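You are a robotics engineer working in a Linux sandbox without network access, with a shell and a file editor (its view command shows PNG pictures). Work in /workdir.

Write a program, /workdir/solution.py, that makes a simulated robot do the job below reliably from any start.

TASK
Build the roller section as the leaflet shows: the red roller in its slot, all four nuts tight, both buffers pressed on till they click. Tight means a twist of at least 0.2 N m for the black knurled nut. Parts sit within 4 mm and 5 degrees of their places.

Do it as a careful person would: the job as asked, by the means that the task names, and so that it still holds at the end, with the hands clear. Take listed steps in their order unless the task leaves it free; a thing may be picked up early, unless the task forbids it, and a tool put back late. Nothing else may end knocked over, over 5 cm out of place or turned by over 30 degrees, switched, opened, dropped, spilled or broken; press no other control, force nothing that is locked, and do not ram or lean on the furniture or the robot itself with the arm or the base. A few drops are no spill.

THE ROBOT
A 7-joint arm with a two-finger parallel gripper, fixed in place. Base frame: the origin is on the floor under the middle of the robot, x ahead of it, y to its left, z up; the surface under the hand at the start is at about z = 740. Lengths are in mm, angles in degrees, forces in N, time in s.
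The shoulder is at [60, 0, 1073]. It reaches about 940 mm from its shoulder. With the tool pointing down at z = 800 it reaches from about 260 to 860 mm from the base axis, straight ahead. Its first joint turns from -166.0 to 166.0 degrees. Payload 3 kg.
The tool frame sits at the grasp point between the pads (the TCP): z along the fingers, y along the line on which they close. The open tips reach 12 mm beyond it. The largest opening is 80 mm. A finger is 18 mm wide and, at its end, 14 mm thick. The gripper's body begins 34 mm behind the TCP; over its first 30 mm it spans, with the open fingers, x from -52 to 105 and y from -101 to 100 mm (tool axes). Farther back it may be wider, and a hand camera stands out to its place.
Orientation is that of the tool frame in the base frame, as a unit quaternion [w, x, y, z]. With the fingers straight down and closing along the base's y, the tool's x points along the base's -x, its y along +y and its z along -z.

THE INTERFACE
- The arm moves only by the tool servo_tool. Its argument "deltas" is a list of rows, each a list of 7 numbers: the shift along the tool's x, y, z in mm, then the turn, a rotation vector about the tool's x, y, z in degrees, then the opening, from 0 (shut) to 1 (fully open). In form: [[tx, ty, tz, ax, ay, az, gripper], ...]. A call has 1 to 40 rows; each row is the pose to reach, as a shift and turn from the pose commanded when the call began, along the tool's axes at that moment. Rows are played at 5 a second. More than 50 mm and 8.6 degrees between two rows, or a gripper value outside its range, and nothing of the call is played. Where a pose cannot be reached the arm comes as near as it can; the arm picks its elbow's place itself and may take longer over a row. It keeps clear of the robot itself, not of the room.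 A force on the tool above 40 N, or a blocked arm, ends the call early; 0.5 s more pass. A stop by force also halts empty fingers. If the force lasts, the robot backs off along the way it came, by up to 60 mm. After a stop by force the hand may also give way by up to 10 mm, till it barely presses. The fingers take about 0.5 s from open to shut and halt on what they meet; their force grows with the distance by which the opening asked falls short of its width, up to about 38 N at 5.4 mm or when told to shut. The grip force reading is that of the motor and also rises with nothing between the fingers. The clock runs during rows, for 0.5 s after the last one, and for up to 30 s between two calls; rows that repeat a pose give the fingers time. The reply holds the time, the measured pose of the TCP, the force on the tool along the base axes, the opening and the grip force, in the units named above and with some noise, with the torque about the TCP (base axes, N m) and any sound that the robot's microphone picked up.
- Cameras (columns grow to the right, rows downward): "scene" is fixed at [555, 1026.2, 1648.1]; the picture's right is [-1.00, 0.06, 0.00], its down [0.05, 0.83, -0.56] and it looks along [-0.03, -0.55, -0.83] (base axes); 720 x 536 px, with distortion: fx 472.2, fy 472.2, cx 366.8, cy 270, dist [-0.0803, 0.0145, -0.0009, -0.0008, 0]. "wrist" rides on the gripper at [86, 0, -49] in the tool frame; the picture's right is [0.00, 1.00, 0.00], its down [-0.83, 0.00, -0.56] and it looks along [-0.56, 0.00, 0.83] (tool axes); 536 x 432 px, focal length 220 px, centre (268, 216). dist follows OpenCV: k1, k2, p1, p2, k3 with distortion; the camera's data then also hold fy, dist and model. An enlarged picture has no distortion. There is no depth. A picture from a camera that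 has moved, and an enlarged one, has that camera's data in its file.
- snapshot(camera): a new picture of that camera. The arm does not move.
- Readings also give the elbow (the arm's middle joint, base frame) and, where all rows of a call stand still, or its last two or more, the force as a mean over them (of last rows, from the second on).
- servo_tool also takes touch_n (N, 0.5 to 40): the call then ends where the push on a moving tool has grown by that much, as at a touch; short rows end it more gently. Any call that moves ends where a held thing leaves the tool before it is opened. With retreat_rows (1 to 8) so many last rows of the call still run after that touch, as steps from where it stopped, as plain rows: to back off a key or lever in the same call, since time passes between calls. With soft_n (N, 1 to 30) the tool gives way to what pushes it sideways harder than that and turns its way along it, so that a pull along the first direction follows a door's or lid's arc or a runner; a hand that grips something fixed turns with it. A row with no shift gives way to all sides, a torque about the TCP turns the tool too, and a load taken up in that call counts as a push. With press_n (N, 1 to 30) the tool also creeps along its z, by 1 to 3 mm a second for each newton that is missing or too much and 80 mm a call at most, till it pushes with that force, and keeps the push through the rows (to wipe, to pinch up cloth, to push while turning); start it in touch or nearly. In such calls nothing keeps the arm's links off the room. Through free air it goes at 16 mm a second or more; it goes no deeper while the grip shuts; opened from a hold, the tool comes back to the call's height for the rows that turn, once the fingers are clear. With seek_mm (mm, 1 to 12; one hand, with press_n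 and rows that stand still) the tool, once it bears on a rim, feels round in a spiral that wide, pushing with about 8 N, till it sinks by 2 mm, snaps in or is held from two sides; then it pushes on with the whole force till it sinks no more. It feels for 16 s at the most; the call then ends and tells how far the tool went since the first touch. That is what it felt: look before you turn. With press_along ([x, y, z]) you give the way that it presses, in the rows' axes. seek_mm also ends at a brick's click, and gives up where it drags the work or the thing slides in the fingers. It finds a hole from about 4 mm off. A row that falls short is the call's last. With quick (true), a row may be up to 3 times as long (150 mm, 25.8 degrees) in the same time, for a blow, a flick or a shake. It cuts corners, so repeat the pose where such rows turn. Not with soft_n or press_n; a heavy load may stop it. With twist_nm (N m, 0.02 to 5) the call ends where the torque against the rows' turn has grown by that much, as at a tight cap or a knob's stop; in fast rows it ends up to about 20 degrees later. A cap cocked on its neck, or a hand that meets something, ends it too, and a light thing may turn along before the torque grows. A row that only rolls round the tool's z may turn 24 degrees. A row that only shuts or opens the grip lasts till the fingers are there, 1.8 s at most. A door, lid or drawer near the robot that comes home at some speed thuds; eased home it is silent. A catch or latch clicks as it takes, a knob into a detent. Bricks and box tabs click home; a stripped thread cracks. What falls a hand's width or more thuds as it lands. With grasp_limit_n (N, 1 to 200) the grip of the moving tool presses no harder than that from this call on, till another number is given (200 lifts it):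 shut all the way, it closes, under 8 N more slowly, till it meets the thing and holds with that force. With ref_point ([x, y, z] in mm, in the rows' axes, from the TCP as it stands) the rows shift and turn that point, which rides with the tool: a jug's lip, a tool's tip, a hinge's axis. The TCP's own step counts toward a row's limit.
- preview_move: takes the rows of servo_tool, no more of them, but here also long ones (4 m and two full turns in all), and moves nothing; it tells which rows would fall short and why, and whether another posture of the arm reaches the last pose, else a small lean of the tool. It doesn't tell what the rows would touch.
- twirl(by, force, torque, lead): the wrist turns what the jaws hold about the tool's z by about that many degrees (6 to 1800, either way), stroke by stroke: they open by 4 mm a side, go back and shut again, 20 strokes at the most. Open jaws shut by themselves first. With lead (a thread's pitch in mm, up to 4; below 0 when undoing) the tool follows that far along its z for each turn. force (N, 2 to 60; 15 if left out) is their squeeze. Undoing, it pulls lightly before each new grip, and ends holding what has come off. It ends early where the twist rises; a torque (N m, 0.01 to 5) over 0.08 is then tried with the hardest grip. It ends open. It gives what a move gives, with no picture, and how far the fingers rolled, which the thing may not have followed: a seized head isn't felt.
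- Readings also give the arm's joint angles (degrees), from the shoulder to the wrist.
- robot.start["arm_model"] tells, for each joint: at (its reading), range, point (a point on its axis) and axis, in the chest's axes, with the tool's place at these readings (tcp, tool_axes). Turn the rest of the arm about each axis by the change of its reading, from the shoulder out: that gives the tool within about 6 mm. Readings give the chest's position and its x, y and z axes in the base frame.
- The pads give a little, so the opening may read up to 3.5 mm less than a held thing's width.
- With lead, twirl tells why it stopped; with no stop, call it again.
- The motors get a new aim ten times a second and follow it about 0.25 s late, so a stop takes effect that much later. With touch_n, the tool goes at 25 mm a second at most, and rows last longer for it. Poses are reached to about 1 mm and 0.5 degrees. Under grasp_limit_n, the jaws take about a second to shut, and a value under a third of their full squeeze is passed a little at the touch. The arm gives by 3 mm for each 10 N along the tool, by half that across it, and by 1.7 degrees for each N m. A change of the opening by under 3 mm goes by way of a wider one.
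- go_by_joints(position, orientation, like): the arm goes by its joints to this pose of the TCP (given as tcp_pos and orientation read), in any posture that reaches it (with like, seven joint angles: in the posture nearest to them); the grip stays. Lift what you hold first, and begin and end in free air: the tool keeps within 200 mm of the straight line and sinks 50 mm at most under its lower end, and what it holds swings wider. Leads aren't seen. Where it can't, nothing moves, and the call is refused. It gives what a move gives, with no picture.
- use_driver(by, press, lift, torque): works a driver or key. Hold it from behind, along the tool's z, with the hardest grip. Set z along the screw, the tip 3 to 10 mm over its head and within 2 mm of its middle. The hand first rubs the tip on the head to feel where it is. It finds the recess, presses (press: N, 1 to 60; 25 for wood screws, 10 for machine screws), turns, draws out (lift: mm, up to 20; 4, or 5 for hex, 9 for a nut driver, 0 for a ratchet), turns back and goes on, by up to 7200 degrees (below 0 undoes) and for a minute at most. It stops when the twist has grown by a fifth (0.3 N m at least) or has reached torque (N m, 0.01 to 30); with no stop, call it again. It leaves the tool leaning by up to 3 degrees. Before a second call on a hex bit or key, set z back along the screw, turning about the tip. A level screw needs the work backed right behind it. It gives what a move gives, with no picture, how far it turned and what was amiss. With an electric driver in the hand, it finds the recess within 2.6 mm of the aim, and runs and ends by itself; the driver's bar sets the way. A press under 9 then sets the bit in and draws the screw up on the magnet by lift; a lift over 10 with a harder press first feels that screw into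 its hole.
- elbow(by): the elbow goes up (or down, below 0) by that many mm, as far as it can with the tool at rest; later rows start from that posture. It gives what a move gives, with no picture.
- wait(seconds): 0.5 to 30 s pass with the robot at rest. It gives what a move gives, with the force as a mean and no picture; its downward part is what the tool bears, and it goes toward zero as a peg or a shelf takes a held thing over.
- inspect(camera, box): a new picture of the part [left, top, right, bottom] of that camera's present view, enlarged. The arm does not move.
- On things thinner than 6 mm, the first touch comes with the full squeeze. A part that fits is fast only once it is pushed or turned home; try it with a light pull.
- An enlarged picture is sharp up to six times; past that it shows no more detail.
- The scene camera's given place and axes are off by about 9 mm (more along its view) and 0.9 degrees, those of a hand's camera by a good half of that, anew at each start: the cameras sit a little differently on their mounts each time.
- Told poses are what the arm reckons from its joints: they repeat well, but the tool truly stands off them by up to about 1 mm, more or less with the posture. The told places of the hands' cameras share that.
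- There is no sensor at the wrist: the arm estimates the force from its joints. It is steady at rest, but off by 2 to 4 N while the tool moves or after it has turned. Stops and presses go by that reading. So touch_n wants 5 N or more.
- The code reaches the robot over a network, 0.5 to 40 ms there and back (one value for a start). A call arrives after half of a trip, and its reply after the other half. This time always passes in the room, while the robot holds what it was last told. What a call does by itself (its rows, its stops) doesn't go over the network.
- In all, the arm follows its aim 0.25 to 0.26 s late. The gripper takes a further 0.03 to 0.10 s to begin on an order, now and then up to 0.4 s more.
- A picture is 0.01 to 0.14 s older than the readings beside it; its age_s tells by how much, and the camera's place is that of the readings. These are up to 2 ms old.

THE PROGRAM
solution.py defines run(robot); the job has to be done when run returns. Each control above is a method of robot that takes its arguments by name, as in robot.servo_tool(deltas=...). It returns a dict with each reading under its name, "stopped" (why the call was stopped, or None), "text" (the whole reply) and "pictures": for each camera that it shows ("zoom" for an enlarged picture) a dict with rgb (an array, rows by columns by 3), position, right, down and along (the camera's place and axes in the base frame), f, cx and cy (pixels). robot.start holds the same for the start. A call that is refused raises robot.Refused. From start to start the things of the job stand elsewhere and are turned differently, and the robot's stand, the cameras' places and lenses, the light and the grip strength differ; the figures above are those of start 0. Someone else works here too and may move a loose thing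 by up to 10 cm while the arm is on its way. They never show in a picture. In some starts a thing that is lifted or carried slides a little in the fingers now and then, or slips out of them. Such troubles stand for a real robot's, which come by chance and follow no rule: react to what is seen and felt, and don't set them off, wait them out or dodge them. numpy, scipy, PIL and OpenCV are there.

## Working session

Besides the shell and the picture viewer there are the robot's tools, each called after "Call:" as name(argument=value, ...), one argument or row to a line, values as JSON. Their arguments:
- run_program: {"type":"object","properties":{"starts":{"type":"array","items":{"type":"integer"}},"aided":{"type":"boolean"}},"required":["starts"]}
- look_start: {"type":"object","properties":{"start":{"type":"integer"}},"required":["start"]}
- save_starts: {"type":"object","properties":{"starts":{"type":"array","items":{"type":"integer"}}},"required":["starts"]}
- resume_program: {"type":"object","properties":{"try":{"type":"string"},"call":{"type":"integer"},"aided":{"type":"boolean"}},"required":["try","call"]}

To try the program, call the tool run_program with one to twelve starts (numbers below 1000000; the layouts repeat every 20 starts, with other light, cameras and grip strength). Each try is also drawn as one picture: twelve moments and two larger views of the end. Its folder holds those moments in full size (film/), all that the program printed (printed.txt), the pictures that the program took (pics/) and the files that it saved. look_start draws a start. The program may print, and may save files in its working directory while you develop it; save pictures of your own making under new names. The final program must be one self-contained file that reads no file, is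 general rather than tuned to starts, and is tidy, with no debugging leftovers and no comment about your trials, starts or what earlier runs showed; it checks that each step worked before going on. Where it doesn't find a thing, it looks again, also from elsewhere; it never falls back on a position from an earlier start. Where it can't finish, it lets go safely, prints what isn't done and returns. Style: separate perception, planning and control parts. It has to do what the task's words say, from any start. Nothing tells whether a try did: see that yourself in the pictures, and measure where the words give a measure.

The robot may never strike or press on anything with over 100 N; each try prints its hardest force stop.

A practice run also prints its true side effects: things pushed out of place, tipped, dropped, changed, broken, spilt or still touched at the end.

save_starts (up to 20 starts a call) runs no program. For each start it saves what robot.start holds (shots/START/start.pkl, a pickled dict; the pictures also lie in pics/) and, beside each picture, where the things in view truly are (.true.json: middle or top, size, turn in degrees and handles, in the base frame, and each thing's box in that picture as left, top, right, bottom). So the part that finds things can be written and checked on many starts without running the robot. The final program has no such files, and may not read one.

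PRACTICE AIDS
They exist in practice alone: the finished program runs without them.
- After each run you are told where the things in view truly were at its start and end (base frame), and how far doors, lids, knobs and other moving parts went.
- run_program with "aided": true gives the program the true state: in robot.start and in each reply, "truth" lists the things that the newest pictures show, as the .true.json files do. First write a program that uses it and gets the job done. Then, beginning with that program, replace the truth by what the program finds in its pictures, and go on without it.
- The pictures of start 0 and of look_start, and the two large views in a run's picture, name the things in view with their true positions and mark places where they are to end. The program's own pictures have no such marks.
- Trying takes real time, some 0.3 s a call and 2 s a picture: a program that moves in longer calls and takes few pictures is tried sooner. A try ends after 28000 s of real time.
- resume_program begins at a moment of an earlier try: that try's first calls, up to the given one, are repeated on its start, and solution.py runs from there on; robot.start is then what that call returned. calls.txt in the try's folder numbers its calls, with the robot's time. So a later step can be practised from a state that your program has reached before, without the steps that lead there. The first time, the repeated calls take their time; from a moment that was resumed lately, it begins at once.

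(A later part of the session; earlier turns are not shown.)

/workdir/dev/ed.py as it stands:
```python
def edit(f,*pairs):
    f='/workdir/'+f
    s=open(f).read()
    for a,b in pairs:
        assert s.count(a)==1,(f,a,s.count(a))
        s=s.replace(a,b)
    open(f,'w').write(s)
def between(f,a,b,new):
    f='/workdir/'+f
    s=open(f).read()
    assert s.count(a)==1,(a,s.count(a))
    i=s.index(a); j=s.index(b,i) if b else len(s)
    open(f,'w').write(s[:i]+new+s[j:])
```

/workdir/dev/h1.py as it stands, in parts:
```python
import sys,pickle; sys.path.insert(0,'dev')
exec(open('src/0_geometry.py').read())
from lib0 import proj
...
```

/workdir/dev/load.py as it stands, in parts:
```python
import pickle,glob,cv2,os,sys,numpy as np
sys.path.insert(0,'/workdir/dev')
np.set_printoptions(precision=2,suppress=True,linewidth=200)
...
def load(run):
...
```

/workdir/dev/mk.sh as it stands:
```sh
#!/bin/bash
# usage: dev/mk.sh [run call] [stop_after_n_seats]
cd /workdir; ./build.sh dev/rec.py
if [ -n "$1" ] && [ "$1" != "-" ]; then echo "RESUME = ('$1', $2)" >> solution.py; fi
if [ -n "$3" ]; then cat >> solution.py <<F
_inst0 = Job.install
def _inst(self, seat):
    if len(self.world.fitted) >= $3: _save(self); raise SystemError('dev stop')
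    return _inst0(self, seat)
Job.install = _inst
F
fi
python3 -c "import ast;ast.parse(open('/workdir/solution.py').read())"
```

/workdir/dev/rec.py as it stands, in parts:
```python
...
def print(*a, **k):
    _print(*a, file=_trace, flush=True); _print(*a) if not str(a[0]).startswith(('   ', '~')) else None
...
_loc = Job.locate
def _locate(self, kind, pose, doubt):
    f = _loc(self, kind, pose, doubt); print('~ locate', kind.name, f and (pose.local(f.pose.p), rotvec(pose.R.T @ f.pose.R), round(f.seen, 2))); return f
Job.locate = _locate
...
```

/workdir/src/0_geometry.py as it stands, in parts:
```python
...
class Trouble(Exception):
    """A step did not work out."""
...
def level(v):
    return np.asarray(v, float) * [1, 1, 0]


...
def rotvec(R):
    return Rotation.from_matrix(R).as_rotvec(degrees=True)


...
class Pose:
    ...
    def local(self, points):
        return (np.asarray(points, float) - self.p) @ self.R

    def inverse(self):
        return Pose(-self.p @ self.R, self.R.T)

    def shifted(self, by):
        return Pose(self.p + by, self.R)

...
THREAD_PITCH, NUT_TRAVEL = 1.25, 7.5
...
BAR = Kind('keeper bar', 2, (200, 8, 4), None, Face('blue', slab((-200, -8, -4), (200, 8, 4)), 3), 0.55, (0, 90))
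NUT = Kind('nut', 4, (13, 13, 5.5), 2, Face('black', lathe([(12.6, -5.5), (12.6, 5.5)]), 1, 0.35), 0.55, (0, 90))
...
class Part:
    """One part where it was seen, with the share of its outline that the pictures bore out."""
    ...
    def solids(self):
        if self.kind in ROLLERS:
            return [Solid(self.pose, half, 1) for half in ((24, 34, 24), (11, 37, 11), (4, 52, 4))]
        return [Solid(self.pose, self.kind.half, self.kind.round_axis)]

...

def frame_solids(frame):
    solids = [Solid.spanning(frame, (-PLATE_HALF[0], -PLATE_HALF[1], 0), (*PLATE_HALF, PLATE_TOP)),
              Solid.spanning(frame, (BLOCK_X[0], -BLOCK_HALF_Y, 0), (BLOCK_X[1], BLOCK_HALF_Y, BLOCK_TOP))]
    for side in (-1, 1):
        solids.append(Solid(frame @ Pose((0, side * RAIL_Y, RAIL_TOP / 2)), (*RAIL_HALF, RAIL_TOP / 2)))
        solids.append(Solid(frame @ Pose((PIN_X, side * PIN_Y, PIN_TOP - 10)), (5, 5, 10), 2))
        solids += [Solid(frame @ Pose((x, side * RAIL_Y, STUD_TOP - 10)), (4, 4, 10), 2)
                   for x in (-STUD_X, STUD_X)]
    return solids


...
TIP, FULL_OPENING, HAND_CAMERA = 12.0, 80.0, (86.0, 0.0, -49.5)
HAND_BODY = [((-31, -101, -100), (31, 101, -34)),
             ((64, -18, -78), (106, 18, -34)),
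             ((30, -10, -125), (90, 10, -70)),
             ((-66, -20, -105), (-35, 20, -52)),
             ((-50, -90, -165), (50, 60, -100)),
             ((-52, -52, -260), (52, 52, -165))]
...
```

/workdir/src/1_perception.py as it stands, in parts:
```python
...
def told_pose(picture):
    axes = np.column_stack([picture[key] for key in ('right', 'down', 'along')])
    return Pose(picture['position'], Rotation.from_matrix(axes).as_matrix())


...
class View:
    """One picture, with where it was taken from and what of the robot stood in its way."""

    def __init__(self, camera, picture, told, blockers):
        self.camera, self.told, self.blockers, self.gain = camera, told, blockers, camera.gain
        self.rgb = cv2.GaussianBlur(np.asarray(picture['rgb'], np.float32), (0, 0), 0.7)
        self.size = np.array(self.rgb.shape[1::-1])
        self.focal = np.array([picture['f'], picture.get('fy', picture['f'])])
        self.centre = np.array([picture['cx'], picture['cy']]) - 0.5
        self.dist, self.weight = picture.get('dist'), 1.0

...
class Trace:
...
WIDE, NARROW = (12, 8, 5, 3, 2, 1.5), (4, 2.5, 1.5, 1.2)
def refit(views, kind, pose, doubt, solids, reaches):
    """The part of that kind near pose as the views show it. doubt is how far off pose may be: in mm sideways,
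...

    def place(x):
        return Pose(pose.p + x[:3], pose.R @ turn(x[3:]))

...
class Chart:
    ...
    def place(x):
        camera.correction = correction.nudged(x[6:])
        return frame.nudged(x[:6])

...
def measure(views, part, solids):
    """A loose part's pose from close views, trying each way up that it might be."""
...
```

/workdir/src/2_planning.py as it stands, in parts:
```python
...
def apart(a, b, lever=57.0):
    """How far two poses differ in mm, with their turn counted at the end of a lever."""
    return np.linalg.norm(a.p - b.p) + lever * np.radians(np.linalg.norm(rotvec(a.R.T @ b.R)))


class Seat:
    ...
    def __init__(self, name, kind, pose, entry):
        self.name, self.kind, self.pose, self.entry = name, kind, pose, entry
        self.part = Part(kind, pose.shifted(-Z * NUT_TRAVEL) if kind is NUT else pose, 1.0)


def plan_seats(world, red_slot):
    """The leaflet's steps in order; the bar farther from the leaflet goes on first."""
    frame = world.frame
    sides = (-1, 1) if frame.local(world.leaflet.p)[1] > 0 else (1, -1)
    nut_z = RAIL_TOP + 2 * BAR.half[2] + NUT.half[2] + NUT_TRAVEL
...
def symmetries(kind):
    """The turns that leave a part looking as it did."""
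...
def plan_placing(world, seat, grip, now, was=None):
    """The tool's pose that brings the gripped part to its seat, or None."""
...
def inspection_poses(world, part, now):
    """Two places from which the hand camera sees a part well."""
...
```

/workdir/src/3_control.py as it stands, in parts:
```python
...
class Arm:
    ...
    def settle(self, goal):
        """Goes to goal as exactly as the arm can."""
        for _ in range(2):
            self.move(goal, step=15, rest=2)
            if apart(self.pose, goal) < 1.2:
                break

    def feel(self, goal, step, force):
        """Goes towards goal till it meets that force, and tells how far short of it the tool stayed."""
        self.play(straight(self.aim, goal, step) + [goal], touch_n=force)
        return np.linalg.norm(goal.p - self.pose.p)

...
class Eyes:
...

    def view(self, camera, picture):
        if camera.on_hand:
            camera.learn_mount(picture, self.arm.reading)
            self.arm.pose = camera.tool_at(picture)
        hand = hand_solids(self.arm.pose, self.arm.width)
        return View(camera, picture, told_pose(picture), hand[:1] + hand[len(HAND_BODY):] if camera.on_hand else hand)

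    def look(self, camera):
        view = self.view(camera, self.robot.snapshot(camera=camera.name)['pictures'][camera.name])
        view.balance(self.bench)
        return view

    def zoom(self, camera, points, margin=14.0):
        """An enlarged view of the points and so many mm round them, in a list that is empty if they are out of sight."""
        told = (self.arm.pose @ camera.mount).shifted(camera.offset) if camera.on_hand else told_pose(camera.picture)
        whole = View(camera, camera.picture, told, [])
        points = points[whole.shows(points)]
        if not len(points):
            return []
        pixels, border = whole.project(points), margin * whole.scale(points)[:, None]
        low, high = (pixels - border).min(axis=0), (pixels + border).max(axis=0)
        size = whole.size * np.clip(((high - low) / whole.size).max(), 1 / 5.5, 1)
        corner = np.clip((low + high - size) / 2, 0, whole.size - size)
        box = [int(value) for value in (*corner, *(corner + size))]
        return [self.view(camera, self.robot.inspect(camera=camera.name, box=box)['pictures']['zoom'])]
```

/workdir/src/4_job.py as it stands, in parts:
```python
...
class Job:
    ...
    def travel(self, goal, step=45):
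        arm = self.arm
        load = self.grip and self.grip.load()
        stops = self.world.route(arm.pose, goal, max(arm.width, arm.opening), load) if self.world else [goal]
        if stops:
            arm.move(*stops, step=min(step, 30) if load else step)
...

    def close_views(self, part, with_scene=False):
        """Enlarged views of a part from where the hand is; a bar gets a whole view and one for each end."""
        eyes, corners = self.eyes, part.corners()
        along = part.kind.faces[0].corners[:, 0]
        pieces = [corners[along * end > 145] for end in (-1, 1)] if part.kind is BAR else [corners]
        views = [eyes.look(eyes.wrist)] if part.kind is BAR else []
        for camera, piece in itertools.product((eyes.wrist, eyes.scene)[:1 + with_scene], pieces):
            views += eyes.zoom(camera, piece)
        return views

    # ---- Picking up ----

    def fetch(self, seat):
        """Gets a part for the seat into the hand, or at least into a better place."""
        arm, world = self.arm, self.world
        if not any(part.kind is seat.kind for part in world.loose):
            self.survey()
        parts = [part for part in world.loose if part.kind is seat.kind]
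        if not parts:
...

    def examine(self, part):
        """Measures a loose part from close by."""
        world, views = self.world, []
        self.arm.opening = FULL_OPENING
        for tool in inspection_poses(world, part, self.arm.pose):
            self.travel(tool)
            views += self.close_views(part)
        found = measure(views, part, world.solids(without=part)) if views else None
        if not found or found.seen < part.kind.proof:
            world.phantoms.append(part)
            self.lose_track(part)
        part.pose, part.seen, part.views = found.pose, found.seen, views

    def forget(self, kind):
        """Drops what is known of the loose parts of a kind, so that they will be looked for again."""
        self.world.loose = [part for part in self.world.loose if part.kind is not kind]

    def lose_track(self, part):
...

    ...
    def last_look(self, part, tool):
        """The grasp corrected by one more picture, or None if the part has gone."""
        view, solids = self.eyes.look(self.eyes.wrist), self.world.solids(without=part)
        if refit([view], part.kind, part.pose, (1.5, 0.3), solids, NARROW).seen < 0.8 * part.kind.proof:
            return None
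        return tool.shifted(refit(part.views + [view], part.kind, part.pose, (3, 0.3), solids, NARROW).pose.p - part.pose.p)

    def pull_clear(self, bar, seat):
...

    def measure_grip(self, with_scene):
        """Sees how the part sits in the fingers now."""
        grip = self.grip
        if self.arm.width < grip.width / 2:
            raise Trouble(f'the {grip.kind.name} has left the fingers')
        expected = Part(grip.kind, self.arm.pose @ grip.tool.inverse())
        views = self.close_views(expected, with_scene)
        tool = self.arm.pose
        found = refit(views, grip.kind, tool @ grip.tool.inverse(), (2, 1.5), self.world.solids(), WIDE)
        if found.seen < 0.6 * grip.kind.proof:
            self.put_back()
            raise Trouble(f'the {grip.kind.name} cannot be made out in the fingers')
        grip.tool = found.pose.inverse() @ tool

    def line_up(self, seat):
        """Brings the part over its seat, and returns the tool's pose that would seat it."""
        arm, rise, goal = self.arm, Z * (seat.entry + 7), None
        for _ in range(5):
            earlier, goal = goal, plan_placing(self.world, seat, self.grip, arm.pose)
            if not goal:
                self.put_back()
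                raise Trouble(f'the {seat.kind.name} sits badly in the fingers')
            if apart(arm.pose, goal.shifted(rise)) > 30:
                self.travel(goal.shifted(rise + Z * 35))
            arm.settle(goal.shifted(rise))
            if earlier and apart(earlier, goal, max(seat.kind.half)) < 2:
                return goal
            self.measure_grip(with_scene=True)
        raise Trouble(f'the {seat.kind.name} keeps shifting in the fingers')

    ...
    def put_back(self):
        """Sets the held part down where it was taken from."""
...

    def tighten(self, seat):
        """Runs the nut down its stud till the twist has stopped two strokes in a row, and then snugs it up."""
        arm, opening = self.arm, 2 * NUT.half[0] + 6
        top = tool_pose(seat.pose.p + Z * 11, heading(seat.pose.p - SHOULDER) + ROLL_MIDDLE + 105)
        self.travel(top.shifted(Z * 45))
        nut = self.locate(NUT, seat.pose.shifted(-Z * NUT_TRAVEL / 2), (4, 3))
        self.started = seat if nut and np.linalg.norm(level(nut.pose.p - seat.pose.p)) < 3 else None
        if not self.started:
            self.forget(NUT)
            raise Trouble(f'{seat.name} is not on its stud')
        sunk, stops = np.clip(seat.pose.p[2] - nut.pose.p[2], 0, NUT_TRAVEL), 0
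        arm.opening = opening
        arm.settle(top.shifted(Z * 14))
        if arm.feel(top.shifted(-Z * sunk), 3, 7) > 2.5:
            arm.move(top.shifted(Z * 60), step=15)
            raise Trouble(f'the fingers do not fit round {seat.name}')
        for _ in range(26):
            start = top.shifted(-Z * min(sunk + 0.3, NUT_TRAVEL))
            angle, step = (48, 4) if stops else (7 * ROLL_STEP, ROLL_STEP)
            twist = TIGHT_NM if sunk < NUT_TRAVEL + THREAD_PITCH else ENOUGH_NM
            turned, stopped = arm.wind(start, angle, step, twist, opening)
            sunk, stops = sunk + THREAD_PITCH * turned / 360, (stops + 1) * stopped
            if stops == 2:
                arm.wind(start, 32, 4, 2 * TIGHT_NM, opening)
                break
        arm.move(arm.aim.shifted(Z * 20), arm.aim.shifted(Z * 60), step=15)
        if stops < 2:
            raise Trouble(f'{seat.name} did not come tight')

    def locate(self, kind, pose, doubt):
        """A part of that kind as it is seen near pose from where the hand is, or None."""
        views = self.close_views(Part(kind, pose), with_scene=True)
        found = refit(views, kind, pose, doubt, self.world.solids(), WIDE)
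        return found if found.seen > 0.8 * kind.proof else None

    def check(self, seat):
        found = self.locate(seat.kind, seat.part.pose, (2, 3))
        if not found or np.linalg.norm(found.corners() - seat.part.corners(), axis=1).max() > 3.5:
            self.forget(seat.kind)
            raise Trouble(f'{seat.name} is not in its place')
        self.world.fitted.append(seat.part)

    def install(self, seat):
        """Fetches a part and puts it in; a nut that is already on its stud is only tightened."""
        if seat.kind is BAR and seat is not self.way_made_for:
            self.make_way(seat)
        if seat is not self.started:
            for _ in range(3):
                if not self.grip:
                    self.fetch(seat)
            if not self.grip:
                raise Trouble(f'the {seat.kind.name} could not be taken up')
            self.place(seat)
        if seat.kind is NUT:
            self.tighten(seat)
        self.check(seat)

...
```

```bash
cd /workdir && cp -r src backup/src_019b && cat > /tmp/e.py <<'EOF'
import sys; sys.path.insert(0,'/workdir/dev')
from ed import *
f='src/4_job.py'
between(f,"    def close_views(self","    # ---- Picking up",'''    def close_views(self, part):
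        """Enlarged views of a part from where the hand is; a bar gets a whole view and one for each end."""
        eyes, corners = self.eyes, part.corners()
        if part.kind is not BAR:
            return eyes.zoom(eyes.wrist, corners)
        return [eyes.look(eyes.wrist), *[view for end in bar_ends(part) for view in eyes.zoom(eyes.wrist, end)]]

    def locate(self, part, doubt):
        """The part as it is seen from where the hand is. The scene camera only helps with a bar's slope."""
        views = self.close_views(part)
        for end in bar_ends(part) if part.kind is BAR else ():
            views += self.eyes.zoom(self.eyes.scene, end, weight=0.03)
        return refit(views, part.kind, part.pose, doubt, self.world.solids(), WIDE)

    def inspect(self, part):
        """The part as it is seen from two places close by, or None."""
        world, views = self.world, []
        self.arm.opening = FULL_OPENING
        for tool in inspection_poses(world, part, self.arm.pose):
            self.travel(tool)
            views += self.close_views(part)
        found = measure(views, part, world.solids(without=part)) if views else None
        if not found or found.seen < part.kind.proof:
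            return None
        found.views = views
        return found

''')
between(f,"    def examine(self, part):","    def forget(",'''    def examine(self, part):
        """Measures a loose part from close by."""
        found = self.inspect(part)
        if not found:
            self.world.phantoms.append(part)
            self.lose_track(part)
        part.pose, part.seen, part.views = found.pose, found.seen, found.views

''')
edit(f,("part.pose, (1.5, 0.3), solids","part.pose, (1.5, 1.5, 0.3), solids"),
("""        return tool.shifted(refit(part.views + [view], part.kind, part.pose, (3, 0.3), solids, NARROW).pose.p - part.pose.p)
""","""        found = refit(part.views + [view], part.kind, part.pose, (3, 3, 0.3), solids, NARROW)
        return tool.shifted(found.pose.p - part.pose.p)
"""))
between(f,"    def measure_grip(","    def place(",'''    def measure_grip(self):
        """Sees how the part sits in the fingers now."""
        arm, grip = self.arm, self.grip
        if arm.width < grip.width / 2:
            raise Trouble(f'the {grip.kind.name} has left the fingers')
        found = self.locate(Part(grip.kind, arm.pose @ grip.tool.inverse()), (0.7, 4, 2))
        if found.seen < 0.6 * grip.kind.proof:
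            self.put_back()
            raise Trouble(f'the {grip.kind.name} cannot be made out in the fingers')
        grip.tool = found.pose.inverse() @ arm.pose

    def line_up(self, seat):
        """Brings the part over its seat, and returns the tool's pose that would seat it."""
        arm, rise, goal = self.arm, Z * (seat.entry + 7), None
        for _ in range(5):
            earlier, goal = goal, plan_placing(self.world, seat, self.grip, arm.pose)
            if not goal:
                self.put_back()
                raise Trouble(f'the {seat.kind.name} sits badly in the fingers')
            if apart(arm.pose, goal.shifted(rise)) > 30:
                self.travel(goal.shifted(rise + Z * 35))
                if arm.feel(goal.shifted(rise), 10, 10) > 10:
                    self.put_back()
                    raise Trouble(f'something is in the way over the place of {seat.name}')
            arm.settle(goal.shifted(rise))
            if earlier and apart(earlier, goal, max(seat.kind.half)) < 2:
                return goal
            self.measure_grip()
        raise Trouble(f'the {seat.kind.name} keeps shifting in the fingers')

''')
edit(f,("        self.measure_grip(with_scene=True)\n        holes","        self.measure_grip()\n        holes"),
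("""        nut = self.locate(NUT, seat.pose.shifted(-Z * NUT_TRAVEL / 2), (4, 3))
        self.started = seat if nut and np.linalg.norm(level(nut.pose.p - seat.pose.p)) < 3 else None
""","""        nut = self.locate(Part(NUT, seat.pose.shifted(-Z * NUT_TRAVEL / 2)), (0.7, 4, 3))
        on_stud = nut.seen > 0.8 * NUT.proof and np.linalg.norm(level(nut.pose.p - seat.pose.p)) < 3
        self.started = seat if on_stud else None
"""))
between(f,"    def locate(self, kind, pose, doubt):","    def install(",'''    def check(self, seat):
        """Looks whether the part is in its place, and if it does not seem so, looks again from elsewhere."""
        found = self.locate(seat.part, (2, 2, 3))
        if not seat.holds(found):
            found = self.inspect(seat.part)
        if not found or not seat.holds(found):
            self.forget(seat.kind)
            self.world.loose += [found] if found else []
            raise Trouble(f'{seat.name} is not in its place')
        self.world.fitted.append(seat.part)

''')
edit('src/2_planning.py',("""NUT_TRAVEL) if kind is NUT else pose, 1.0)
""","""NUT_TRAVEL) if kind is NUT else pose, 1.0)

    def holds(self, part):
        \"\"\"Whether the part, as it was seen, is in this place.\"\"\"
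        off = min(apart(part.pose @ symmetry, self.part.pose, max(self.kind.half)) for symmetry in symmetries(self.kind))
        return part.seen > 0.8 * self.kind.proof and off < 3.5
"""))
edit('src/1_perception.py',("def __init__(self, camera, picture, told, blockers):\n        self.camera, self.told, self.blockers, self.gain = camera, told, blockers, camera.gain",
"def __init__(self, camera, picture, told, blockers, weight=1.0):\n        self.camera, self.told, self.blockers, self.weight = camera, told, blockers, weight"),
("self.dist, self.weight = picture.get('dist'), 1.0","self.dist, self.gain = picture.get('dist'), camera.gain"))
edit('src/3_control.py',("def view(self, camera, picture):","def view(self, camera, picture, weight=1.0):"),
("""        return View(camera, picture, told_pose(picture), hand[:1] + hand[len(HAND_BODY):] if camera.on_hand else hand)
""","""        blockers = hand[:1] + hand[len(HAND_BODY):] if camera.on_hand else hand
        return View(camera, picture, told_pose(picture), blockers, weight)
"""),
("def zoom(self, camera, points, margin=14.0):\n        \"\"\"An enlarged view of the points and so many mm round them,","def zoom(self, camera, points, weight=1.0):\n        \"\"\"An enlarged view of the points and a little round them,"),
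("margin * whole.scale","14 * whole.scale"),
("['pictures']['zoom'])]","['pictures']['zoom'], weight)]"))
edit('src/0_geometry.py',("def frame_solids(frame):",'''def bar_ends(bar):
    along = BAR.faces[0].corners[:, 0]
    return [bar.corners()[along * end > 145] for end in (-1, 1)]


def frame_solids(frame):'''))
edit('dev/rec.py',("""def _locate(self, kind, pose, doubt):
    f = _loc(self, kind, pose, doubt); print('~ locate', kind.name, f and (pose.local(f.pose.p), rotvec(pose.R.T @ f.pose.R), round(f.seen, 2))); return f""",
"""def _locate(self, part, doubt):
    pose = part.pose; f = _loc(self, part, doubt)
    if not self.grip: print('~ locate', part.kind.name, f and (pose.local(f.pose.p), rotvec(pose.R.T @ f.pose.R), round(f.seen, 2)))
    return f"""))
EOF
python3 /tmp/e.py && grep -n "apart(part.pose" -B3 -A3 src/2_planning.py
```

```text
165-
166-    def holds(self, part):
167-        """Whether the part, as it was seen, is in this place."""
168:        off = min(apart(part.pose @ symmetry, self.part.pose, max(self.kind.half)) for symmetry in symmetries(self.kind))
169-        return part.seen > 0.8 * self.kind.proof and off < 3.5
170-
171-
```

```bash
cd /workdir && cat > /tmp/e.py <<'EOF'
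import sys; sys.path.insert(0,'/workdir/dev')
from ed import *
edit('src/2_planning.py',("""        off = min(apart(part.pose @ symmetry, self.part.pose, max(self.kind.half)) for symmetry in symmetries(self.kind))
""","""        off = np.linalg.norm(part.corners() - self.part.corners(), axis=1).max()
"""))
edit('src/4_job.py',("            self.world.loose += [found] if found else []\n","            if found and seat is not self.started:\n                self.world.loose.append(found)\n"))
EOF
python3 /tmp/e.py && dev/mk.sh && python3 -m pyflakes solution.py 2>&1 | head
```

```text
1698 solution.py
python3.13: No module named pyflakes
```

Call:
run_program(
  starts=[24,26,28,29,30,31,32,34,37,42,47,21],
)

```text
start 24: the program ran to its end; ended at 13 s after 6 calls; force stops 0; side effects: none; picture: runs/020_start24/film.png
truly, at the start (base frame, mm): grey drum roller middle [695.0, 90.0, 770.0], turned 135.0 degrees; grey drum roller middle [599.0, 186.0, 770.0], turned 135.0 degrees; grey drum roller middle [827.0, 170.0, 770.0], turned 135.0 degrees; red brake roller middle [647.0, 138.0, 770.0], turned 135.0 degrees; grey drum roller middle [779.0, 218.0, 770.0], turned 135.0 degrees; blue keeper bar middle [417.0, 445.0, 758.0], turned 132.0 degrees; blue keeper bar middle [361.0, 390.0, 758.0], turned 132.0 degrees; black knurled nut middle [383.0, 671.0, 753.0], turned 135.0 degrees; black knurled nut middle [341.0, 695.0, 753.0], turned 124.0 degrees; yellow end buffer middle [320.0, 748.0, 768.0], turned 138.0 degrees; black knurled nut middle [355.0, 623.0, 753.0], turned 135.0 degrees; black knurled nut middle [301.0, 668.0, 753.0], turned 135.0 degrees; yellow end buffer middle [272.0, 717.0, 768.0], turned 136.0 degrees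; leaflet middle [340.0, 220.0, 873.0], turned 135.0 degrees
truly, at the end (base frame, mm): grey drum roller middle [695.0, 90.0, 770.0], turned 135.0 degrees; grey drum roller middle [599.0, 186.0, 770.0], turned 135.0 degrees; grey drum roller middle [827.0, 170.0, 770.0], turned 135.0 degrees; red brake roller middle [647.0, 138.0, 770.0], turned 135.0 degrees; grey drum roller middle [779.0, 218.0, 770.0], turned 135.0 degrees; blue keeper bar middle [417.0, 445.0, 758.0], turned 132.0 degrees; blue keeper bar middle [361.0, 390.0, 758.0], turned 132.0 degrees; black knurled nut middle [383.0, 671.0, 753.0], turned 135.0 degrees; black knurled nut middle [341.0, 695.0, 753.0], turned 124.0 degrees; yellow end buffer middle [320.0, 748.0, 768.0], turned 138.0 degrees; black knurled nut middle [355.0, 623.0, 753.0], turned 135.0 degrees; black knurled nut middle [301.0, 668.0, 753.0], turned 135.0 degrees; yellow end buffer middle [272.0, 717.0, 768.0], turned 136.0 degrees
Stopped: a move fell short. Not done: everything.
real time 11.554591655731201

start 26: the program ran to its end; ended at 1004 s after 604 calls; force stops 0; side effects: none; picture: runs/020_start26/film.png
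truly, at the start (base frame, mm): grey drum roller middle [695.0, 90.0, 770.0], turned 135.0 degrees; grey drum roller middle [599.0, 186.0, 770.0], turned 135.0 degrees; grey drum roller middle [827.0, 170.0, 770.0], turned 135.0 degrees; red brake roller middle [647.0, 138.0, 770.0], turned 135.0 degrees; grey drum roller middle [779.0, 218.0, 770.0], turned 135.0 degrees; blue keeper bar middle [430.0, 416.0, 758.0], turned 135.0 degrees; blue keeper bar middle [391.0, 377.0, 758.0], turned 135.0 degrees; black knurled nut middle [386.0, 687.0, 753.0], turned 133.0 degrees; black knurled nut middle [332.0, 723.0, 753.0], turned 133.0 degrees; yellow end buffer middle [290.0, 757.0, 768.0], turned 135.0 degrees; black knurled nut middle [357.0, 629.0, 753.0], turned 130.0 degrees; black knurled nut middle [315.0, 651.0, 753.0], turned 145.0 degrees; yellow end buffer middle [258.0, 693.0, 768.0], turned 149.0 degrees; leaflet middle [304.0, 253.0, 873.0], turned 137.0 degrees
truly, at the end (base frame, mm): grey drum roller middle [469.0, 529.0, 782.0], turned 135.0 degrees; grey drum roller middle [560.0, 439.0, 782.0], turned 135.0 degrees; grey drum roller middle [605.0, 394.0, 782.0], turned 135.0 degrees; red brake roller middle [514.0, 484.0, 782.0], turned 135.0 degrees; grey drum roller middle [650.0, 349.0, 782.0], turned 135.0 degrees; blue keeper bar middle [591.0, 471.0, 790.0], turned 135.0 degrees; blue keeper bar middle [527.0, 406.0, 790.0], turned 135.0 degrees; black knurled nut middle [722.0, 339.0, 800.0], turned 109.0 degrees; black knurled nut middle [459.0, 602.0, 800.0], turned 121.0 degrees; yellow end buffer middle [421.0, 602.0, 810.0], turned 135.0 degrees; black knurled nut middle [658.0, 275.0, 800.0], turned 111.0 degrees; black knurled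 nut middle [395.0, 538.0, 800.0], turned 121.0 degrees; yellow end buffer middle [395.0, 576.0, 810.0], turned 103.0 degrees; leaflet middle [304.0, 253.0, 873.0], turned 137.0 degrees
The roller section is built.
real time 807.2768094539642

start 28: the program ran to its end; ended at 1018 s after 598 calls; force stops 0; side effects: none; picture: runs/020_start28/film.png
truly, at the start (base frame, mm): grey drum roller middle [695.0, 90.0, 770.0], turned 135.0 degrees; grey drum roller middle [599.0, 186.0, 770.0], turned 135.0 degrees; grey drum roller middle [827.0, 170.0, 770.0], turned 135.0 degrees; red brake roller middle [647.0, 138.0, 770.0], turned 135.0 degrees; grey drum roller middle [779.0, 218.0, 770.0], turned 135.0 degrees; blue keeper bar middle [422.0, 417.0, 758.0], turned 132.0 degrees; blue keeper bar middle [392.0, 369.0, 758.0], turned 136.0 degrees; black knurled nut middle [368.0, 661.0, 753.0], turned 129.0 degrees; black knurled nut middle [343.0, 711.0, 753.0], turned 135.0 degrees; yellow end buffer middle [297.0, 729.0, 768.0], turned 138.0 degrees; black knurled nut middle [336.0, 613.0, 753.0], turned 129.0 degrees; black knurled nut middle [315.0, 679.0, 753.0], turned 137.0 degrees; yellow end buffer middle [261.0, 708.0, 768.0], turned 135.0 degrees; leaflet middle [297.0, 258.0, 873.0], turned 134.0 degrees
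truly, at the end (base frame, mm): grey drum roller middle [560.0, 439.0, 782.0], turned 135.0 degrees; grey drum roller middle [469.0, 530.0, 782.0], turned 135.0 degrees; grey drum roller middle [605.0, 394.0, 782.0], turned 135.0 degrees; red brake roller middle [514.0, 485.0, 782.0], turned 135.0 degrees; grey drum roller middle [650.0, 348.0, 782.0], turned 135.0 degrees; blue keeper bar middle [591.0, 471.0, 790.0], turned 135.0 degrees; blue keeper bar middle [527.0, 406.0, 790.0], turned 135.0 degrees; black knurled nut middle [459.0, 602.0, 800.0], turned 108.0 degrees; black knurled nut middle [722.0, 339.0, 800.0], turned 115.0 degrees; yellow end buffer middle [422.0, 602.0, 810.0], turned 138.0 degrees; black knurled nut middle [395.0, 538.0, 800.0], turned 122.0 degrees; black knurled nut middle [658.0, 275.0, 800.0], turned 114.0 degrees; yellow end buffer middle [395.0, 576.0, 810.0], turned 180.0 degrees; leaflet middle [297.0, 258.0, 873.0], turned 134.0 degrees
The roller section is built.
real time 808.9349555969238

start 29: the simulator could not run this start; take another

start 30: the program ran to its end; ended at 1020 s after 608 calls; force stops 0; side effects: none; picture: runs/020_start30/film.png
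truly, at the start (base frame, mm): grey drum roller middle [695.0, 90.0, 770.0], turned 135.0 degrees; grey drum roller middle [599.0, 186.0, 770.0], turned 135.0 degrees; grey drum roller middle [827.0, 170.0, 770.0], turned 135.0 degrees; red brake roller middle [647.0, 138.0, 770.0], turned 135.0 degrees; grey drum roller middle [779.0, 218.0, 770.0], turned 135.0 degrees; blue keeper bar middle [436.0, 414.0, 758.0], turned 138.0 degrees; blue keeper bar middle [395.0, 370.0, 758.0], turned 135.0 degrees; black knurled nut middle [367.0, 664.0, 753.0], turned 139.0 degrees; black knurled nut middle [319.0, 716.0, 753.0], turned 153.0 degrees; yellow end buffer middle [288.0, 751.0, 768.0], turned 133.0 degrees; black knurled nut middle [340.0, 629.0, 753.0], turned 135.0 degrees; black knurled nut middle [301.0, 668.0, 753.0], turned 135.0 degrees; yellow end buffer middle [259.0, 706.0, 768.0], turned 137.0 degrees; leaflet middle [313.0, 254.0, 873.0], turned 132.0 degrees
truly, at the end (base frame, mm): grey drum roller middle [559.0, 439.0, 782.0], turned 135.0 degrees; grey drum roller middle [469.0, 530.0, 782.0], turned 135.0 degrees; grey drum roller middle [650.0, 349.0, 782.0], turned 135.0 degrees; red brake roller middle [514.0, 485.0, 782.0], turned 135.0 degrees; grey drum roller middle [605.0, 394.0, 782.0], turned 135.0 degrees; blue keeper bar middle [591.0, 471.0, 790.0], turned 135.0 degrees; blue keeper bar middle [527.0, 406.0, 790.0], turned 135.0 degrees; black knurled nut middle [722.0, 339.0, 800.0], turned 119.0 degrees; black knurled nut middle [459.0, 602.0, 800.0], turned 134.0 degrees; yellow end buffer middle [421.0, 602.0, 810.0], turned 133.0 degrees; black knurled nut middle [658.0, 275.0, 800.0], turned 118.0 degrees; black knurled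 nut middle [395.0, 538.0, 800.0], turned 114.0 degrees; yellow end buffer middle [395.0, 576.0, 810.0], turned 93.0 degrees; leaflet middle [313.0, 254.0, 873.0], turned 132.0 degrees
The roller section is built.
real time 811.7509541511536

start 31: the program ran to its end; ended at 1039 s after 623 calls; force stops 0; side effects: none; picture: runs/020_start31/film.png
truly, at the start (base frame, mm): grey drum roller middle [695.0, 90.0, 770.0], turned 135.0 degrees; grey drum roller middle [599.0, 186.0, 770.0], turned 135.0 degrees; grey drum roller middle [827.0, 170.0, 770.0], turned 135.0 degrees; red brake roller middle [647.0, 138.0, 770.0], turned 135.0 degrees; grey drum roller middle [779.0, 218.0, 770.0], turned 135.0 degrees; blue keeper bar middle [445.0, 422.0, 758.0], turned 134.0 degrees; blue keeper bar middle [388.0, 369.0, 758.0], turned 133.0 degrees; black knurled nut middle [383.0, 671.0, 753.0], turned 135.0 degrees; black knurled nut middle [338.0, 690.0, 753.0], turned 135.0 degrees; yellow end buffer middle [319.0, 746.0, 768.0], turned 139.0 degrees; black knurled nut middle [351.0, 642.0, 753.0], turned 133.0 degrees; black knurled nut middle [279.0, 679.0, 753.0], turned 123.0 degrees; yellow end buffer middle [258.0, 723.0, 768.0], turned 138.0 degrees; leaflet middle [336.0, 215.0, 873.0], turned 135.0 degrees
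truly, at the end (base frame, mm): grey drum roller middle [469.0, 530.0, 782.0], turned 135.0 degrees; grey drum roller middle [559.0, 440.0, 782.0], turned 135.0 degrees; grey drum roller middle [605.0, 394.0, 782.0], turned 135.0 degrees; red brake roller middle [514.0, 485.0, 782.0], turned 135.0 degrees; grey drum roller middle [650.0, 348.0, 782.0], turned 135.0 degrees; blue keeper bar middle [591.0, 471.0, 790.0], turned 135.0 degrees; blue keeper bar middle [527.0, 406.0, 790.0], turned 135.0 degrees; black knurled nut middle [722.0, 339.0, 800.0], turned 119.0 degrees; black knurled nut middle [459.0, 602.0, 800.0], turned 117.0 degrees; yellow end buffer middle [421.0, 602.0, 810.0], turned 139.0 degrees; black knurled nut middle [658.0, 275.0, 800.0], turned 100.0 degrees; black knurled nut middle [395.0, 538.0, 800.0], turned 107.0 degrees; yellow end buffer middle [395.0, 576.0, 810.0], turned 94.0 degrees; leaflet middle [336.0, 215.0, 873.0], turned 135.0 degrees
The roller section is built.
real time 816.4312801361084

start 32: the program ran to its end; ended at 1049 s after 617 calls; force stops 0; side effects: none; picture: runs/020_start32/film.png
truly, at the start (base frame, mm): grey drum roller middle [695.0, 90.0, 770.0], turned 135.0 degrees; grey drum roller middle [599.0, 186.0, 770.0], turned 135.0 degrees; grey drum roller middle [827.0, 170.0, 770.0], turned 135.0 degrees; red brake roller middle [647.0, 138.0, 770.0], turned 135.0 degrees; grey drum roller middle [779.0, 218.0, 770.0], turned 135.0 degrees; blue keeper bar middle [396.0, 440.0, 758.0], turned 133.0 degrees; blue keeper bar middle [366.0, 394.0, 758.0], turned 133.0 degrees; black knurled nut middle [383.0, 672.0, 753.0], turned 136.0 degrees; black knurled nut middle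 [329.0, 704.0, 753.0], turned 131.0 degrees; yellow end buffer middle [294.0, 737.0, 768.0], turned 137.0 degrees; black knurled nut middle [340.0, 629.0, 753.0], turned 135.0 degrees; black knurled nut middle [302.0, 669.0, 753.0], turned 132.0 degrees; yellow end buffer middle [261.0, 708.0, 768.0], turned 135.0 degrees; leaflet middle [314.0, 250.0, 873.0], turned 134.0 degrees
truly, at the end (base frame, mm): grey drum roller middle [559.0, 440.0, 782.0], turned 135.0 degrees; grey drum roller middle [469.0, 530.0, 782.0], turned 135.0 degrees; grey drum roller middle [650.0, 349.0, 782.0], turned 135.0 degrees; red brake roller middle [514.0, 484.0, 782.0], turned 135.0 degrees; grey drum roller middle [605.0, 394.0, 782.0], turned 135.0 degrees; blue keeper bar middle [591.0, 472.0, 790.0], turned 135.0 degrees; blue keeper bar middle [526.0, 407.0, 791.0], turned 135.0 degrees; black knurled nut middle [722.0, 339.0, 800.0], turned 115.0 degrees; black knurled nut middle [459.0, 602.0, 800.0], turned 111.0 degrees; yellow end buffer middle [421.0, 602.0, 810.0], turned 137.0 degrees; black knurled nut middle [395.0, 538.0, 802.0], turned -109.0 degrees; black knurled nut middle [658.0, 275.0, 805.0], turned -155.0 degrees; yellow end buffer middle [395.0, 576.0, 810.0], turned 180.0 degrees; leaflet middle [314.0, 250.0, 873.0], turned 134.0 degrees
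The roller section is built.
real time 833.8570427894592

start 34: the program ran to its end; ended at 1030 s after 621 calls; force stops 0; side effects: none; picture: runs/020_start34/film.png
truly, at the start (base frame, mm): grey drum roller middle [555.0, -428.0, 770.0], turned 90.0 degrees; grey drum roller middle [555.0, -292.0, 770.0], turned 90.0 degrees; grey drum roller middle [705.0, -464.0, 770.0], turned 90.0 degrees; red brake roller middle [555.0, -360.0, 770.0], turned 90.0 degrees; grey drum roller middle [705.0, -396.0, 770.0], turned 90.0 degrees; blue keeper bar middle [598.0, -10.0, 758.0], turned 90.0 degrees; blue keeper bar middle [551.0, -4.0, 758.0], turned 91.0 degrees; black knurled nut middle [732.0, 216.0, 753.0], turned 88.0 degrees; black knurled nut middle [745.0, 260.0, 753.0], turned 90.0 degrees; yellow end buffer middle [725.0, 303.0, 768.0], turned 90.0 degrees; black knurled nut middle [673.0, 218.0, 753.0], turned 86.0 degrees; black knurled nut middle [685.0, 260.0, 753.0], turned 90.0 degrees; yellow end buffer middle [670.0, 301.0, 768.0], turned 93.0 degrees; leaflet middle [396.0, -85.0, 873.0], turned 90.0 degrees
truly, at the end (base frame, mm): grey drum roller middle [706.0, 43.0, 782.0], turned 90.0 degrees; grey drum roller middle [706.0, -85.0, 782.0], turned 90.0 degrees; grey drum roller middle [706.0, -149.0, 782.0], turned 90.0 degrees; red brake roller middle [706.0, -21.0, 782.0], turned 90.0 degrees; grey drum roller middle [706.0, -213.0, 782.0], turned 90.0 degrees; blue keeper bar middle [751.0, -85.0, 790.0], turned 90.0 degrees; blue keeper bar middle [659.0, -86.0, 790.0], turned 90.0 degrees; black knurled nut middle [750.0, 101.0, 800.0], turned 66.0 degrees; black knurled nut middle [750.0, -271.0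, 800.0], turned 67.0 degrees; yellow end buffer middle [724.0, 128.0, 810.0], turned 90.0 degrees; black knurled nut middle [660.0, 101.0, 800.0], turned 62.0 degrees; black knurled nut middle [660.0, -271.0, 800.0], turned 66.0 degrees; yellow end buffer middle [686.0, 128.0, 810.0], turned 138.0 degrees; leaflet middle [396.0, -85.0, 873.0], turned 90.0 degrees
roller 5: the grey roller is not where it was
The roller section is built.
real time 831.0176210403442

start 37: the program ran to its end; ended at 1066 s after 632 calls; force stops 1, the hardest at 40 N; side effects: none; picture: runs/020_start37/film.png
truly, at the start (base frame, mm): grey drum roller middle [695.0, 90.0, 770.0], turned 135.0 degrees; grey drum roller middle [599.0, 186.0, 770.0], turned 135.0 degrees; grey drum roller middle [827.0, 170.0, 770.0], turned 135.0 degrees; red brake roller middle [647.0, 138.0, 770.0], turned 135.0 degrees; grey drum roller middle [779.0, 218.0, 770.0], turned 135.0 degrees; blue keeper bar middle [430.0, 416.0, 758.0], turned 135.0 degrees; blue keeper bar middle [387.0, 374.0, 758.0], turned 132.0 degrees; black knurled nut middle [383.0, 671.0, 753.0], turned 135.0 degrees; black knurled nut middle [331.0, 725.0, 753.0], turned 117.0 degrees; yellow end buffer middle [305.0, 767.0, 768.0], turned 139.0 degrees; black knurled nut middle [340.0, 629.0, 753.0], turned 135.0 degrees; black knurled nut middle [291.0, 685.0, 753.0], turned 111.0 degrees; yellow end buffer middle [260.0, 726.0, 768.0], turned 137.0 degrees; leaflet middle [340.0, 220.0, 873.0], turned 135.0 degrees
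truly, at the end (base frame, mm): grey drum roller middle [559.0, 439.0, 782.0], turned 135.0 degrees; grey drum roller middle [469.0, 530.0, 782.0], turned 135.0 degrees; grey drum roller middle [650.0, 348.0, 782.0], turned 135.0 degrees; red brake roller middle [514.0, 485.0, 782.0], turned 135.0 degrees; grey drum roller middle [605.0, 394.0, 782.0], turned 135.0 degrees; blue keeper bar middle [591.0, 471.0, 790.0], turned 135.0 degrees; blue keeper bar middle [526.0, 406.0, 790.0], turned 135.0 degrees; black knurled nut middle [459.0, 602.0, 800.0], turned 112.0 degrees; black knurled nut middle [722.0, 339.0, 800.0], turned 96.0 degrees; yellow end buffer middle [422.0, 602.0, 810.0], turned 139.0 degrees; black knurled nut middle [395.0, 538.0, 800.0], turned 111.0 degrees; black knurled nut middle [658.0, 275.0, 800.0], turned 88.0 degrees; yellow end buffer middle [395.0, 576.0, 810.0], turned 92.0 degrees; leaflet middle [340.0, 220.0, 873.0], turned 135.0 degrees
The roller section is built.
real time 863.9008529186249

start 42: the program ran to its end; ended at 1158 s after 677 calls; force stops 0; side effects: none; picture: runs/020_start42/film.png
truly, at the start (base frame, mm): grey drum roller middle [695.0, 90.0, 770.0], turned 135.0 degrees; grey drum roller middle [599.0, 186.0, 770.0], turned 135.0 degrees; grey drum roller middle [827.0, 170.0, 770.0], turned 135.0 degrees; red brake roller middle [647.0, 138.0, 770.0], turned 135.0 degrees; grey drum roller middle [779.0, 218.0, 770.0], turned 135.0 degrees; blue keeper bar middle [427.0, 415.0, 758.0], turned 130.0 degrees; blue keeper bar middle [393.0, 379.0, 758.0], turned 135.0 degrees; black knurled nut middle [381.0, 650.0, 753.0], turned 132.0 degrees; black knurled nut middle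 [354.0, 690.0, 753.0], turned 141.0 degrees; yellow end buffer middle [303.0, 749.0, 768.0], turned 134.0 degrees; black knurled nut middle [340.0, 629.0, 753.0], turned 135.0 degrees; black knurled nut middle [301.0, 668.0, 753.0], turned 135.0 degrees; yellow end buffer middle [253.0, 695.0, 768.0], turned 133.0 degrees; leaflet middle [333.0, 219.0, 873.0], turned 134.0 degrees
truly, at the end (base frame, mm): grey drum roller middle [559.0, 439.0, 782.0], turned 135.0 degrees; grey drum roller middle [469.0, 530.0, 782.0], turned 135.0 degrees; grey drum roller middle [650.0, 348.0, 782.0], turned 135.0 degrees; red brake roller middle [514.0, 485.0, 782.0], turned 135.0 degrees; grey drum roller middle [605.0, 394.0, 782.0], turned 135.0 degrees; blue keeper bar middle [591.0, 471.0, 790.0], turned 135.0 degrees; blue keeper bar middle [526.0, 407.0, 790.0], turned 135.0 degrees; black knurled nut middle [459.0, 602.0, 800.0], turned 105.0 degrees; black knurled nut middle [722.0, 339.0, 800.0], turned 122.0 degrees; yellow end buffer middle [421.0, 602.0, 810.0], turned 134.0 degrees; black knurled nut middle [658.0, 275.0, 800.0], turned 115.0 degrees; black knurled nut middle [395.0, 538.0, 800.0], turned 117.0 degrees; yellow end buffer middle [395.0, 576.0, 810.0], turned 88.0 degrees; leaflet middle [333.0, 219.0, 873.0], turned 134.0 degrees
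roller 4: a move was stopped: stopped in row 6: the held thing left the tool; the commanded pose is now the measured one
roller 4: a move was stopped: stopped in row 6: the held thing left the tool; the commanded pose is now the measured one
The roller section is built.
real time 924.5296497344971

start 47: the program ran to its end; ended at 1067 s after 631 calls; force stops 0; side effects: none; picture: runs/020_start47/film.png
truly, at the start (base frame, mm): grey drum roller middle [555.0, -428.0, 770.0], turned 90.0 degrees; grey drum roller middle [555.0, -292.0, 770.0], turned 90.0 degrees; grey drum roller middle [705.0, -464.0, 770.0], turned 90.0 degrees; red brake roller middle [555.0, -360.0, 770.0], turned 90.0 degrees; grey drum roller middle [705.0, -396.0, 770.0], turned 90.0 degrees; blue keeper bar middle [589.0, -9.0, 758.0], turned 90.0 degrees; blue keeper bar middle [513.0, 21.0, 744.0], turned 91.0 degrees; black knurled nut middle [728.0, 214.0, 753.0], turned 95.0 degrees; black knurled nut middle [745.0, 260.0, 753.0], turned 90.0 degrees; yellow end buffer middle [759.0, 325.0, 768.0], turned 90.0 degrees; black knurled nut middle [685.0, 204.0, 753.0], turned 90.0 degrees; black knurled nut middle [685.0, 260.0, 753.0], turned 90.0 degrees; yellow end buffer middle [698.0, 306.0, 768.0], turned 112.0 degrees; leaflet middle [388.0, -67.0, 873.0], turned 90.0 degrees
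truly, at the end (base frame, mm): grey drum roller middle [706.0, 43.0, 782.0], turned 90.0 degrees; grey drum roller middle [706.0, -85.0, 782.0], turned 90.0 degrees; grey drum roller middle [706.0, -149.0, 782.0], turned 90.0 degrees; red brake roller middle [706.0, -21.0, 782.0], turned 90.0 degrees; grey drum roller middle [706.0, -213.0, 782.0], turned 90.0 degrees; blue keeper bar middle [751.0, -84.0, 791.0], turned 90.0 degrees; blue keeper bar middle [660.0, -84.0, 790.0], turned 90.0 degrees; black knurled nut middle [750.0, 101.0, 806.0], turned -57.0 degrees; black knurled nut middle [750.0, -271.0, 802.0], turned -33.0 degrees; yellow end buffer middle [724.0, 128.0, 810.0], turned 89.0 degrees; black knurled nut middle [660.0, 101.0, 800.0], turned 78.0 degrees; black knurled nut middle [660.0, -271.0, 805.0], turned -36.0 degrees; yellow end buffer middle [686.0, 128.0, 810.0], turned 157.0 degrees; leaflet middle [388.0, -67.0, 873.0], turned 90.0 degrees
nut 2: nut 2 is not in its place
nut 2: nut 2 is not in its place
The roller section is built.
real time 860.8765976428986

start 21: the program ran to its end; ended at 1029 s after 623 calls; force stops 0; side effects: none; picture: runs/020_start21/film.png
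truly, at the start (base frame, mm): grey drum roller middle [555.0, -428.0, 770.0], turned 90.0 degrees; grey drum roller middle [555.0, -292.0, 770.0], turned 90.0 degrees; grey drum roller middle [705.0, -464.0, 770.0], turned 90.0 degrees; red brake roller middle [555.0, -360.0, 770.0], turned 90.0 degrees; grey drum roller middle [705.0, -396.0, 770.0], turned 90.0 degrees; blue keeper bar middle [591.0, 23.0, 758.0], turned 87.0 degrees; blue keeper bar middle [535.0, 29.0, 758.0], turned 88.0 degrees; black knurled nut middle [754.0, 217.0, 753.0], turned 85.0 degrees; black knurled nut middle [729.0, 274.0, 753.0], turned 95.0 degrees; yellow end buffer middle [758.0, 325.0, 768.0], turned 81.0 degrees; black knurled nut middle [702.0, 206.0, 753.0], turned 91.0 degrees; black knurled nut middle [685.0, 260.0, 753.0], turned 90.0 degrees; yellow end buffer middle [692.0, 330.0, 768.0], turned 83.0 degrees; leaflet middle [392.0, -70.0, 873.0], turned 89.0 degrees
truly, at the end (base frame, mm): grey drum roller middle [706.0, -85.0, 782.0], turned 90.0 degrees; grey drum roller middle [706.0, 43.0, 782.0], turned 90.0 degrees; grey drum roller middle [705.0, -213.0, 782.0], turned 90.0 degrees; red brake roller middle [706.0, -21.0, 782.0], turned 90.0 degrees; grey drum roller middle [706.0, -149.0, 782.0], turned 90.0 degrees; blue keeper bar middle [751.0, -86.0, 790.0], turned 90.0 degrees; blue keeper bar middle [659.0, -84.0, 790.0], turned 90.0 degrees; black knurled nut middle [750.0, -271.0, 800.0], turned 62.0 degrees; black knurled nut middle [750.0, 101.0, 800.0], turned 75.0 degrees; yellow end buffer middle [724.0, 128.0, 810.0], turned 81.0 degrees; black knurled nut middle [660.0, -271.0, 800.0], turned 48.0 degrees; black knurled nut middle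 [660.0, 101.0, 800.0], turned 65.0 degrees; yellow end buffer middle [686.0, 128.0, 810.0], turned 128.0 degrees; leaflet middle [392.0, -70.0, 873.0], turned 89.0 degrees
buffer 2: the buffer is not where it was
The roller section is built.
real time 823.0331790447235
```

```bash
cd /workdir && cat runs/020_start24/trace.txt | cut -c1-400; python3 - <<'EOF'
import pickle
log=pickle.load(open('/workdir/runs/020_start24/log.pkl','rb'))
print(log[0][2]['text'][:700])
for n,kw,r in log[1:]:
    print(n,len(kw.get('deltas',[])), kw.get('deltas',[0])[-1]); 
    if n=='servo_tool': print(r['text'][:900])
EOF
```

```text
   #1 servo n=5  p=[170.4, 422.6, 1110.0] F=[0.4, -1.3, -1.0] M=-0.14 w=80.0 q3=2 q7=75 t=1.6 
   #3 servo n=22  p=[503.7, 462.1, 1085.9] F=[-1.9, -4.2, -3.4] M=0.06 w=80.0 q3=-20 q7=-121 t=7.9 
   #4 servo n=7  p=[583.7, 470.5, 1080.3] F=[1.0, -3.3, -3.5] M=0.07 w=80.0 q3=-17 q7=-164 t=9.8 
   #6 servo n=9  p=[767.7, 317.5, 1079.9] F=[0.7, -4.5, -4.9] M=-0.01 w=80.0 q3=-15 q7=-163 t=12.7 ['out of reach, approached as far as the arm can: row 7 (row 7: the arm is stretched; short by 11.0 mm and 1.0 degrees)']
Stopped: a move fell short. Not done: everything.
real time 11.554591655731201
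clock: 0.0
tcp_pos: [170.7, 423.4, 1039.5]
orientation: [-0.001, 0.0, 1.0, 0.0]
force: [0.0, 0.0, 0.0]
moment: [0.0, 0.0, 0.0]
gripper_width: 80.0
gripper_force: 0.1
joint angles: [74.5, -16.8, 0.8, 141.8, 0.3, 55.0, 75.1]
elbow: [55.9, -11.1, 1398.9]
chest position: [-0.0, -0.0, 1073.1]
chest axes: [[1.0, 0.0, 0.0], [0.0, 1.0, 0.0], [0.0, 0.0, 1.0]]
servo_tool 5 [0.140999859000141, 0.0, -70.49985900014099, 0.0, 0.0, 0.0, 1.0]
clock: 1.6
tcp_pos: [170.4, 422.6, 1110.0]
orientation: [-0.001, 0.0, 1.0, 0.0]
force: [0.4, -1.3, -1.0]
moment: [0.14, 0.07, -0.14]
gripper_width: 80.0
gripper_force: 0.0
joint angles: [73.6, -20.9, 1.6, 134.8, 0.7, 66.0, 74.8]
elbow: [48.2, -34.1, 1398.0]
joints allow a turn about the tool's z of: [50.0, -330.0]
chest position: [-0.0, -0.0, 1073.1]
chest axes: [[1.0, 0.0, 0.0], [0.0, 1.0, 0.0], [0.0, 0.0, 1.0]]
snapshot 0 0
servo_tool 22 [-333.47190795045645, 38.35445013028533, 23.56387320951081, 0.13175369514487423, -0.019545353472554178, -163.12364146259898, 1.0]
clock: 7.9
tcp_pos: [503.7, 462.1, 1085.9]
orientation: [0.002, 0.989, -0.147, 0.001]
force: [-1.9, -4.2, -3.4]
moment: [0.76, -0.59, 0.06]
gripper_width: 80.0
gripper_force: 0.0
joint angles: [64.1, 16.7, -20.4, 95.3, 5.9, 69.3, -120.7]
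elbow: [158.0, 135.9, 1352.9]
joints allow a turn about the tool's z of: [260.0, -90.0]
chest position: [-0.1, -0.1, 1073.1]
chest axes: [[1.0, 0.0, 0.0001], [0.0, 1.0, 0.0001], [-0.0001, -0.0001, 1.0]]
servo_tool 7 [73.43326029460911, -31.696150671616653, 5.797077456976235, 0.06216246577931041, -0.0007136370829779169, -38.847023578451896, 1.0]
clock: 9.8
tcp_pos: [583.7, 470.5, 1080.3]
orientation: [0.001, 0.981, 0.192, 0.002]
force: [1.0, -3.3, -3.5]
moment: [0.7, -0.22, 0.07]
gripper_width: 80.0
gripper_force: 0.0
joint angles: [54.4, 29.5, -16.6, 77.0, 8.1, 74.6, -164.5]
elbow: [210.1, 168.1, 1308.8]
joints allow a turn about the tool's z of: [300.0, -50.0]
chest position: [-0.0, -0.0, 1073.1]
chest axes: [[1.0, 0.0, 0.0], [0.0, 1.0, 0.0], [0.0, 0.0, 1.0]]
snapshot 0 0
servo_tool 9 [124.4699105493936, 230.64496894548265, 0.34263374856873663, 0.030144937239428793, -0.05689501304651174, 19.306667057298018, 1.0]
clock: 12.7
tcp_pos: [767.7, 317.5, 1079.9]
orientation: [-0.002, 0.999, 0.039, 0.002]
force: [0.7, -4.5, -4.9]
moment: [0.84, -0.27, -0.01]
gripper_width: 80.0
gripper_force: 0.1
joint angles: [28.4, 58.2, -15.0, 27.3, 12.9, 95.0, -162.8]
elbow: [343.0, 129.0, 1172.0]
out of reach, approached as far as the arm can: row 7 (row 7: the arm is stretched; short by 11.0 mm and 1.0 degrees)
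joints allow a turn about the tool's z of: [280.0, -50.0]
chest position: [-0.0, -0.0, 1073.1]
chest axes: [[1.0, 0.0, 0.0], [0.0, 1.0, 0.0], [0.0, 0.0, 1.0]]
```

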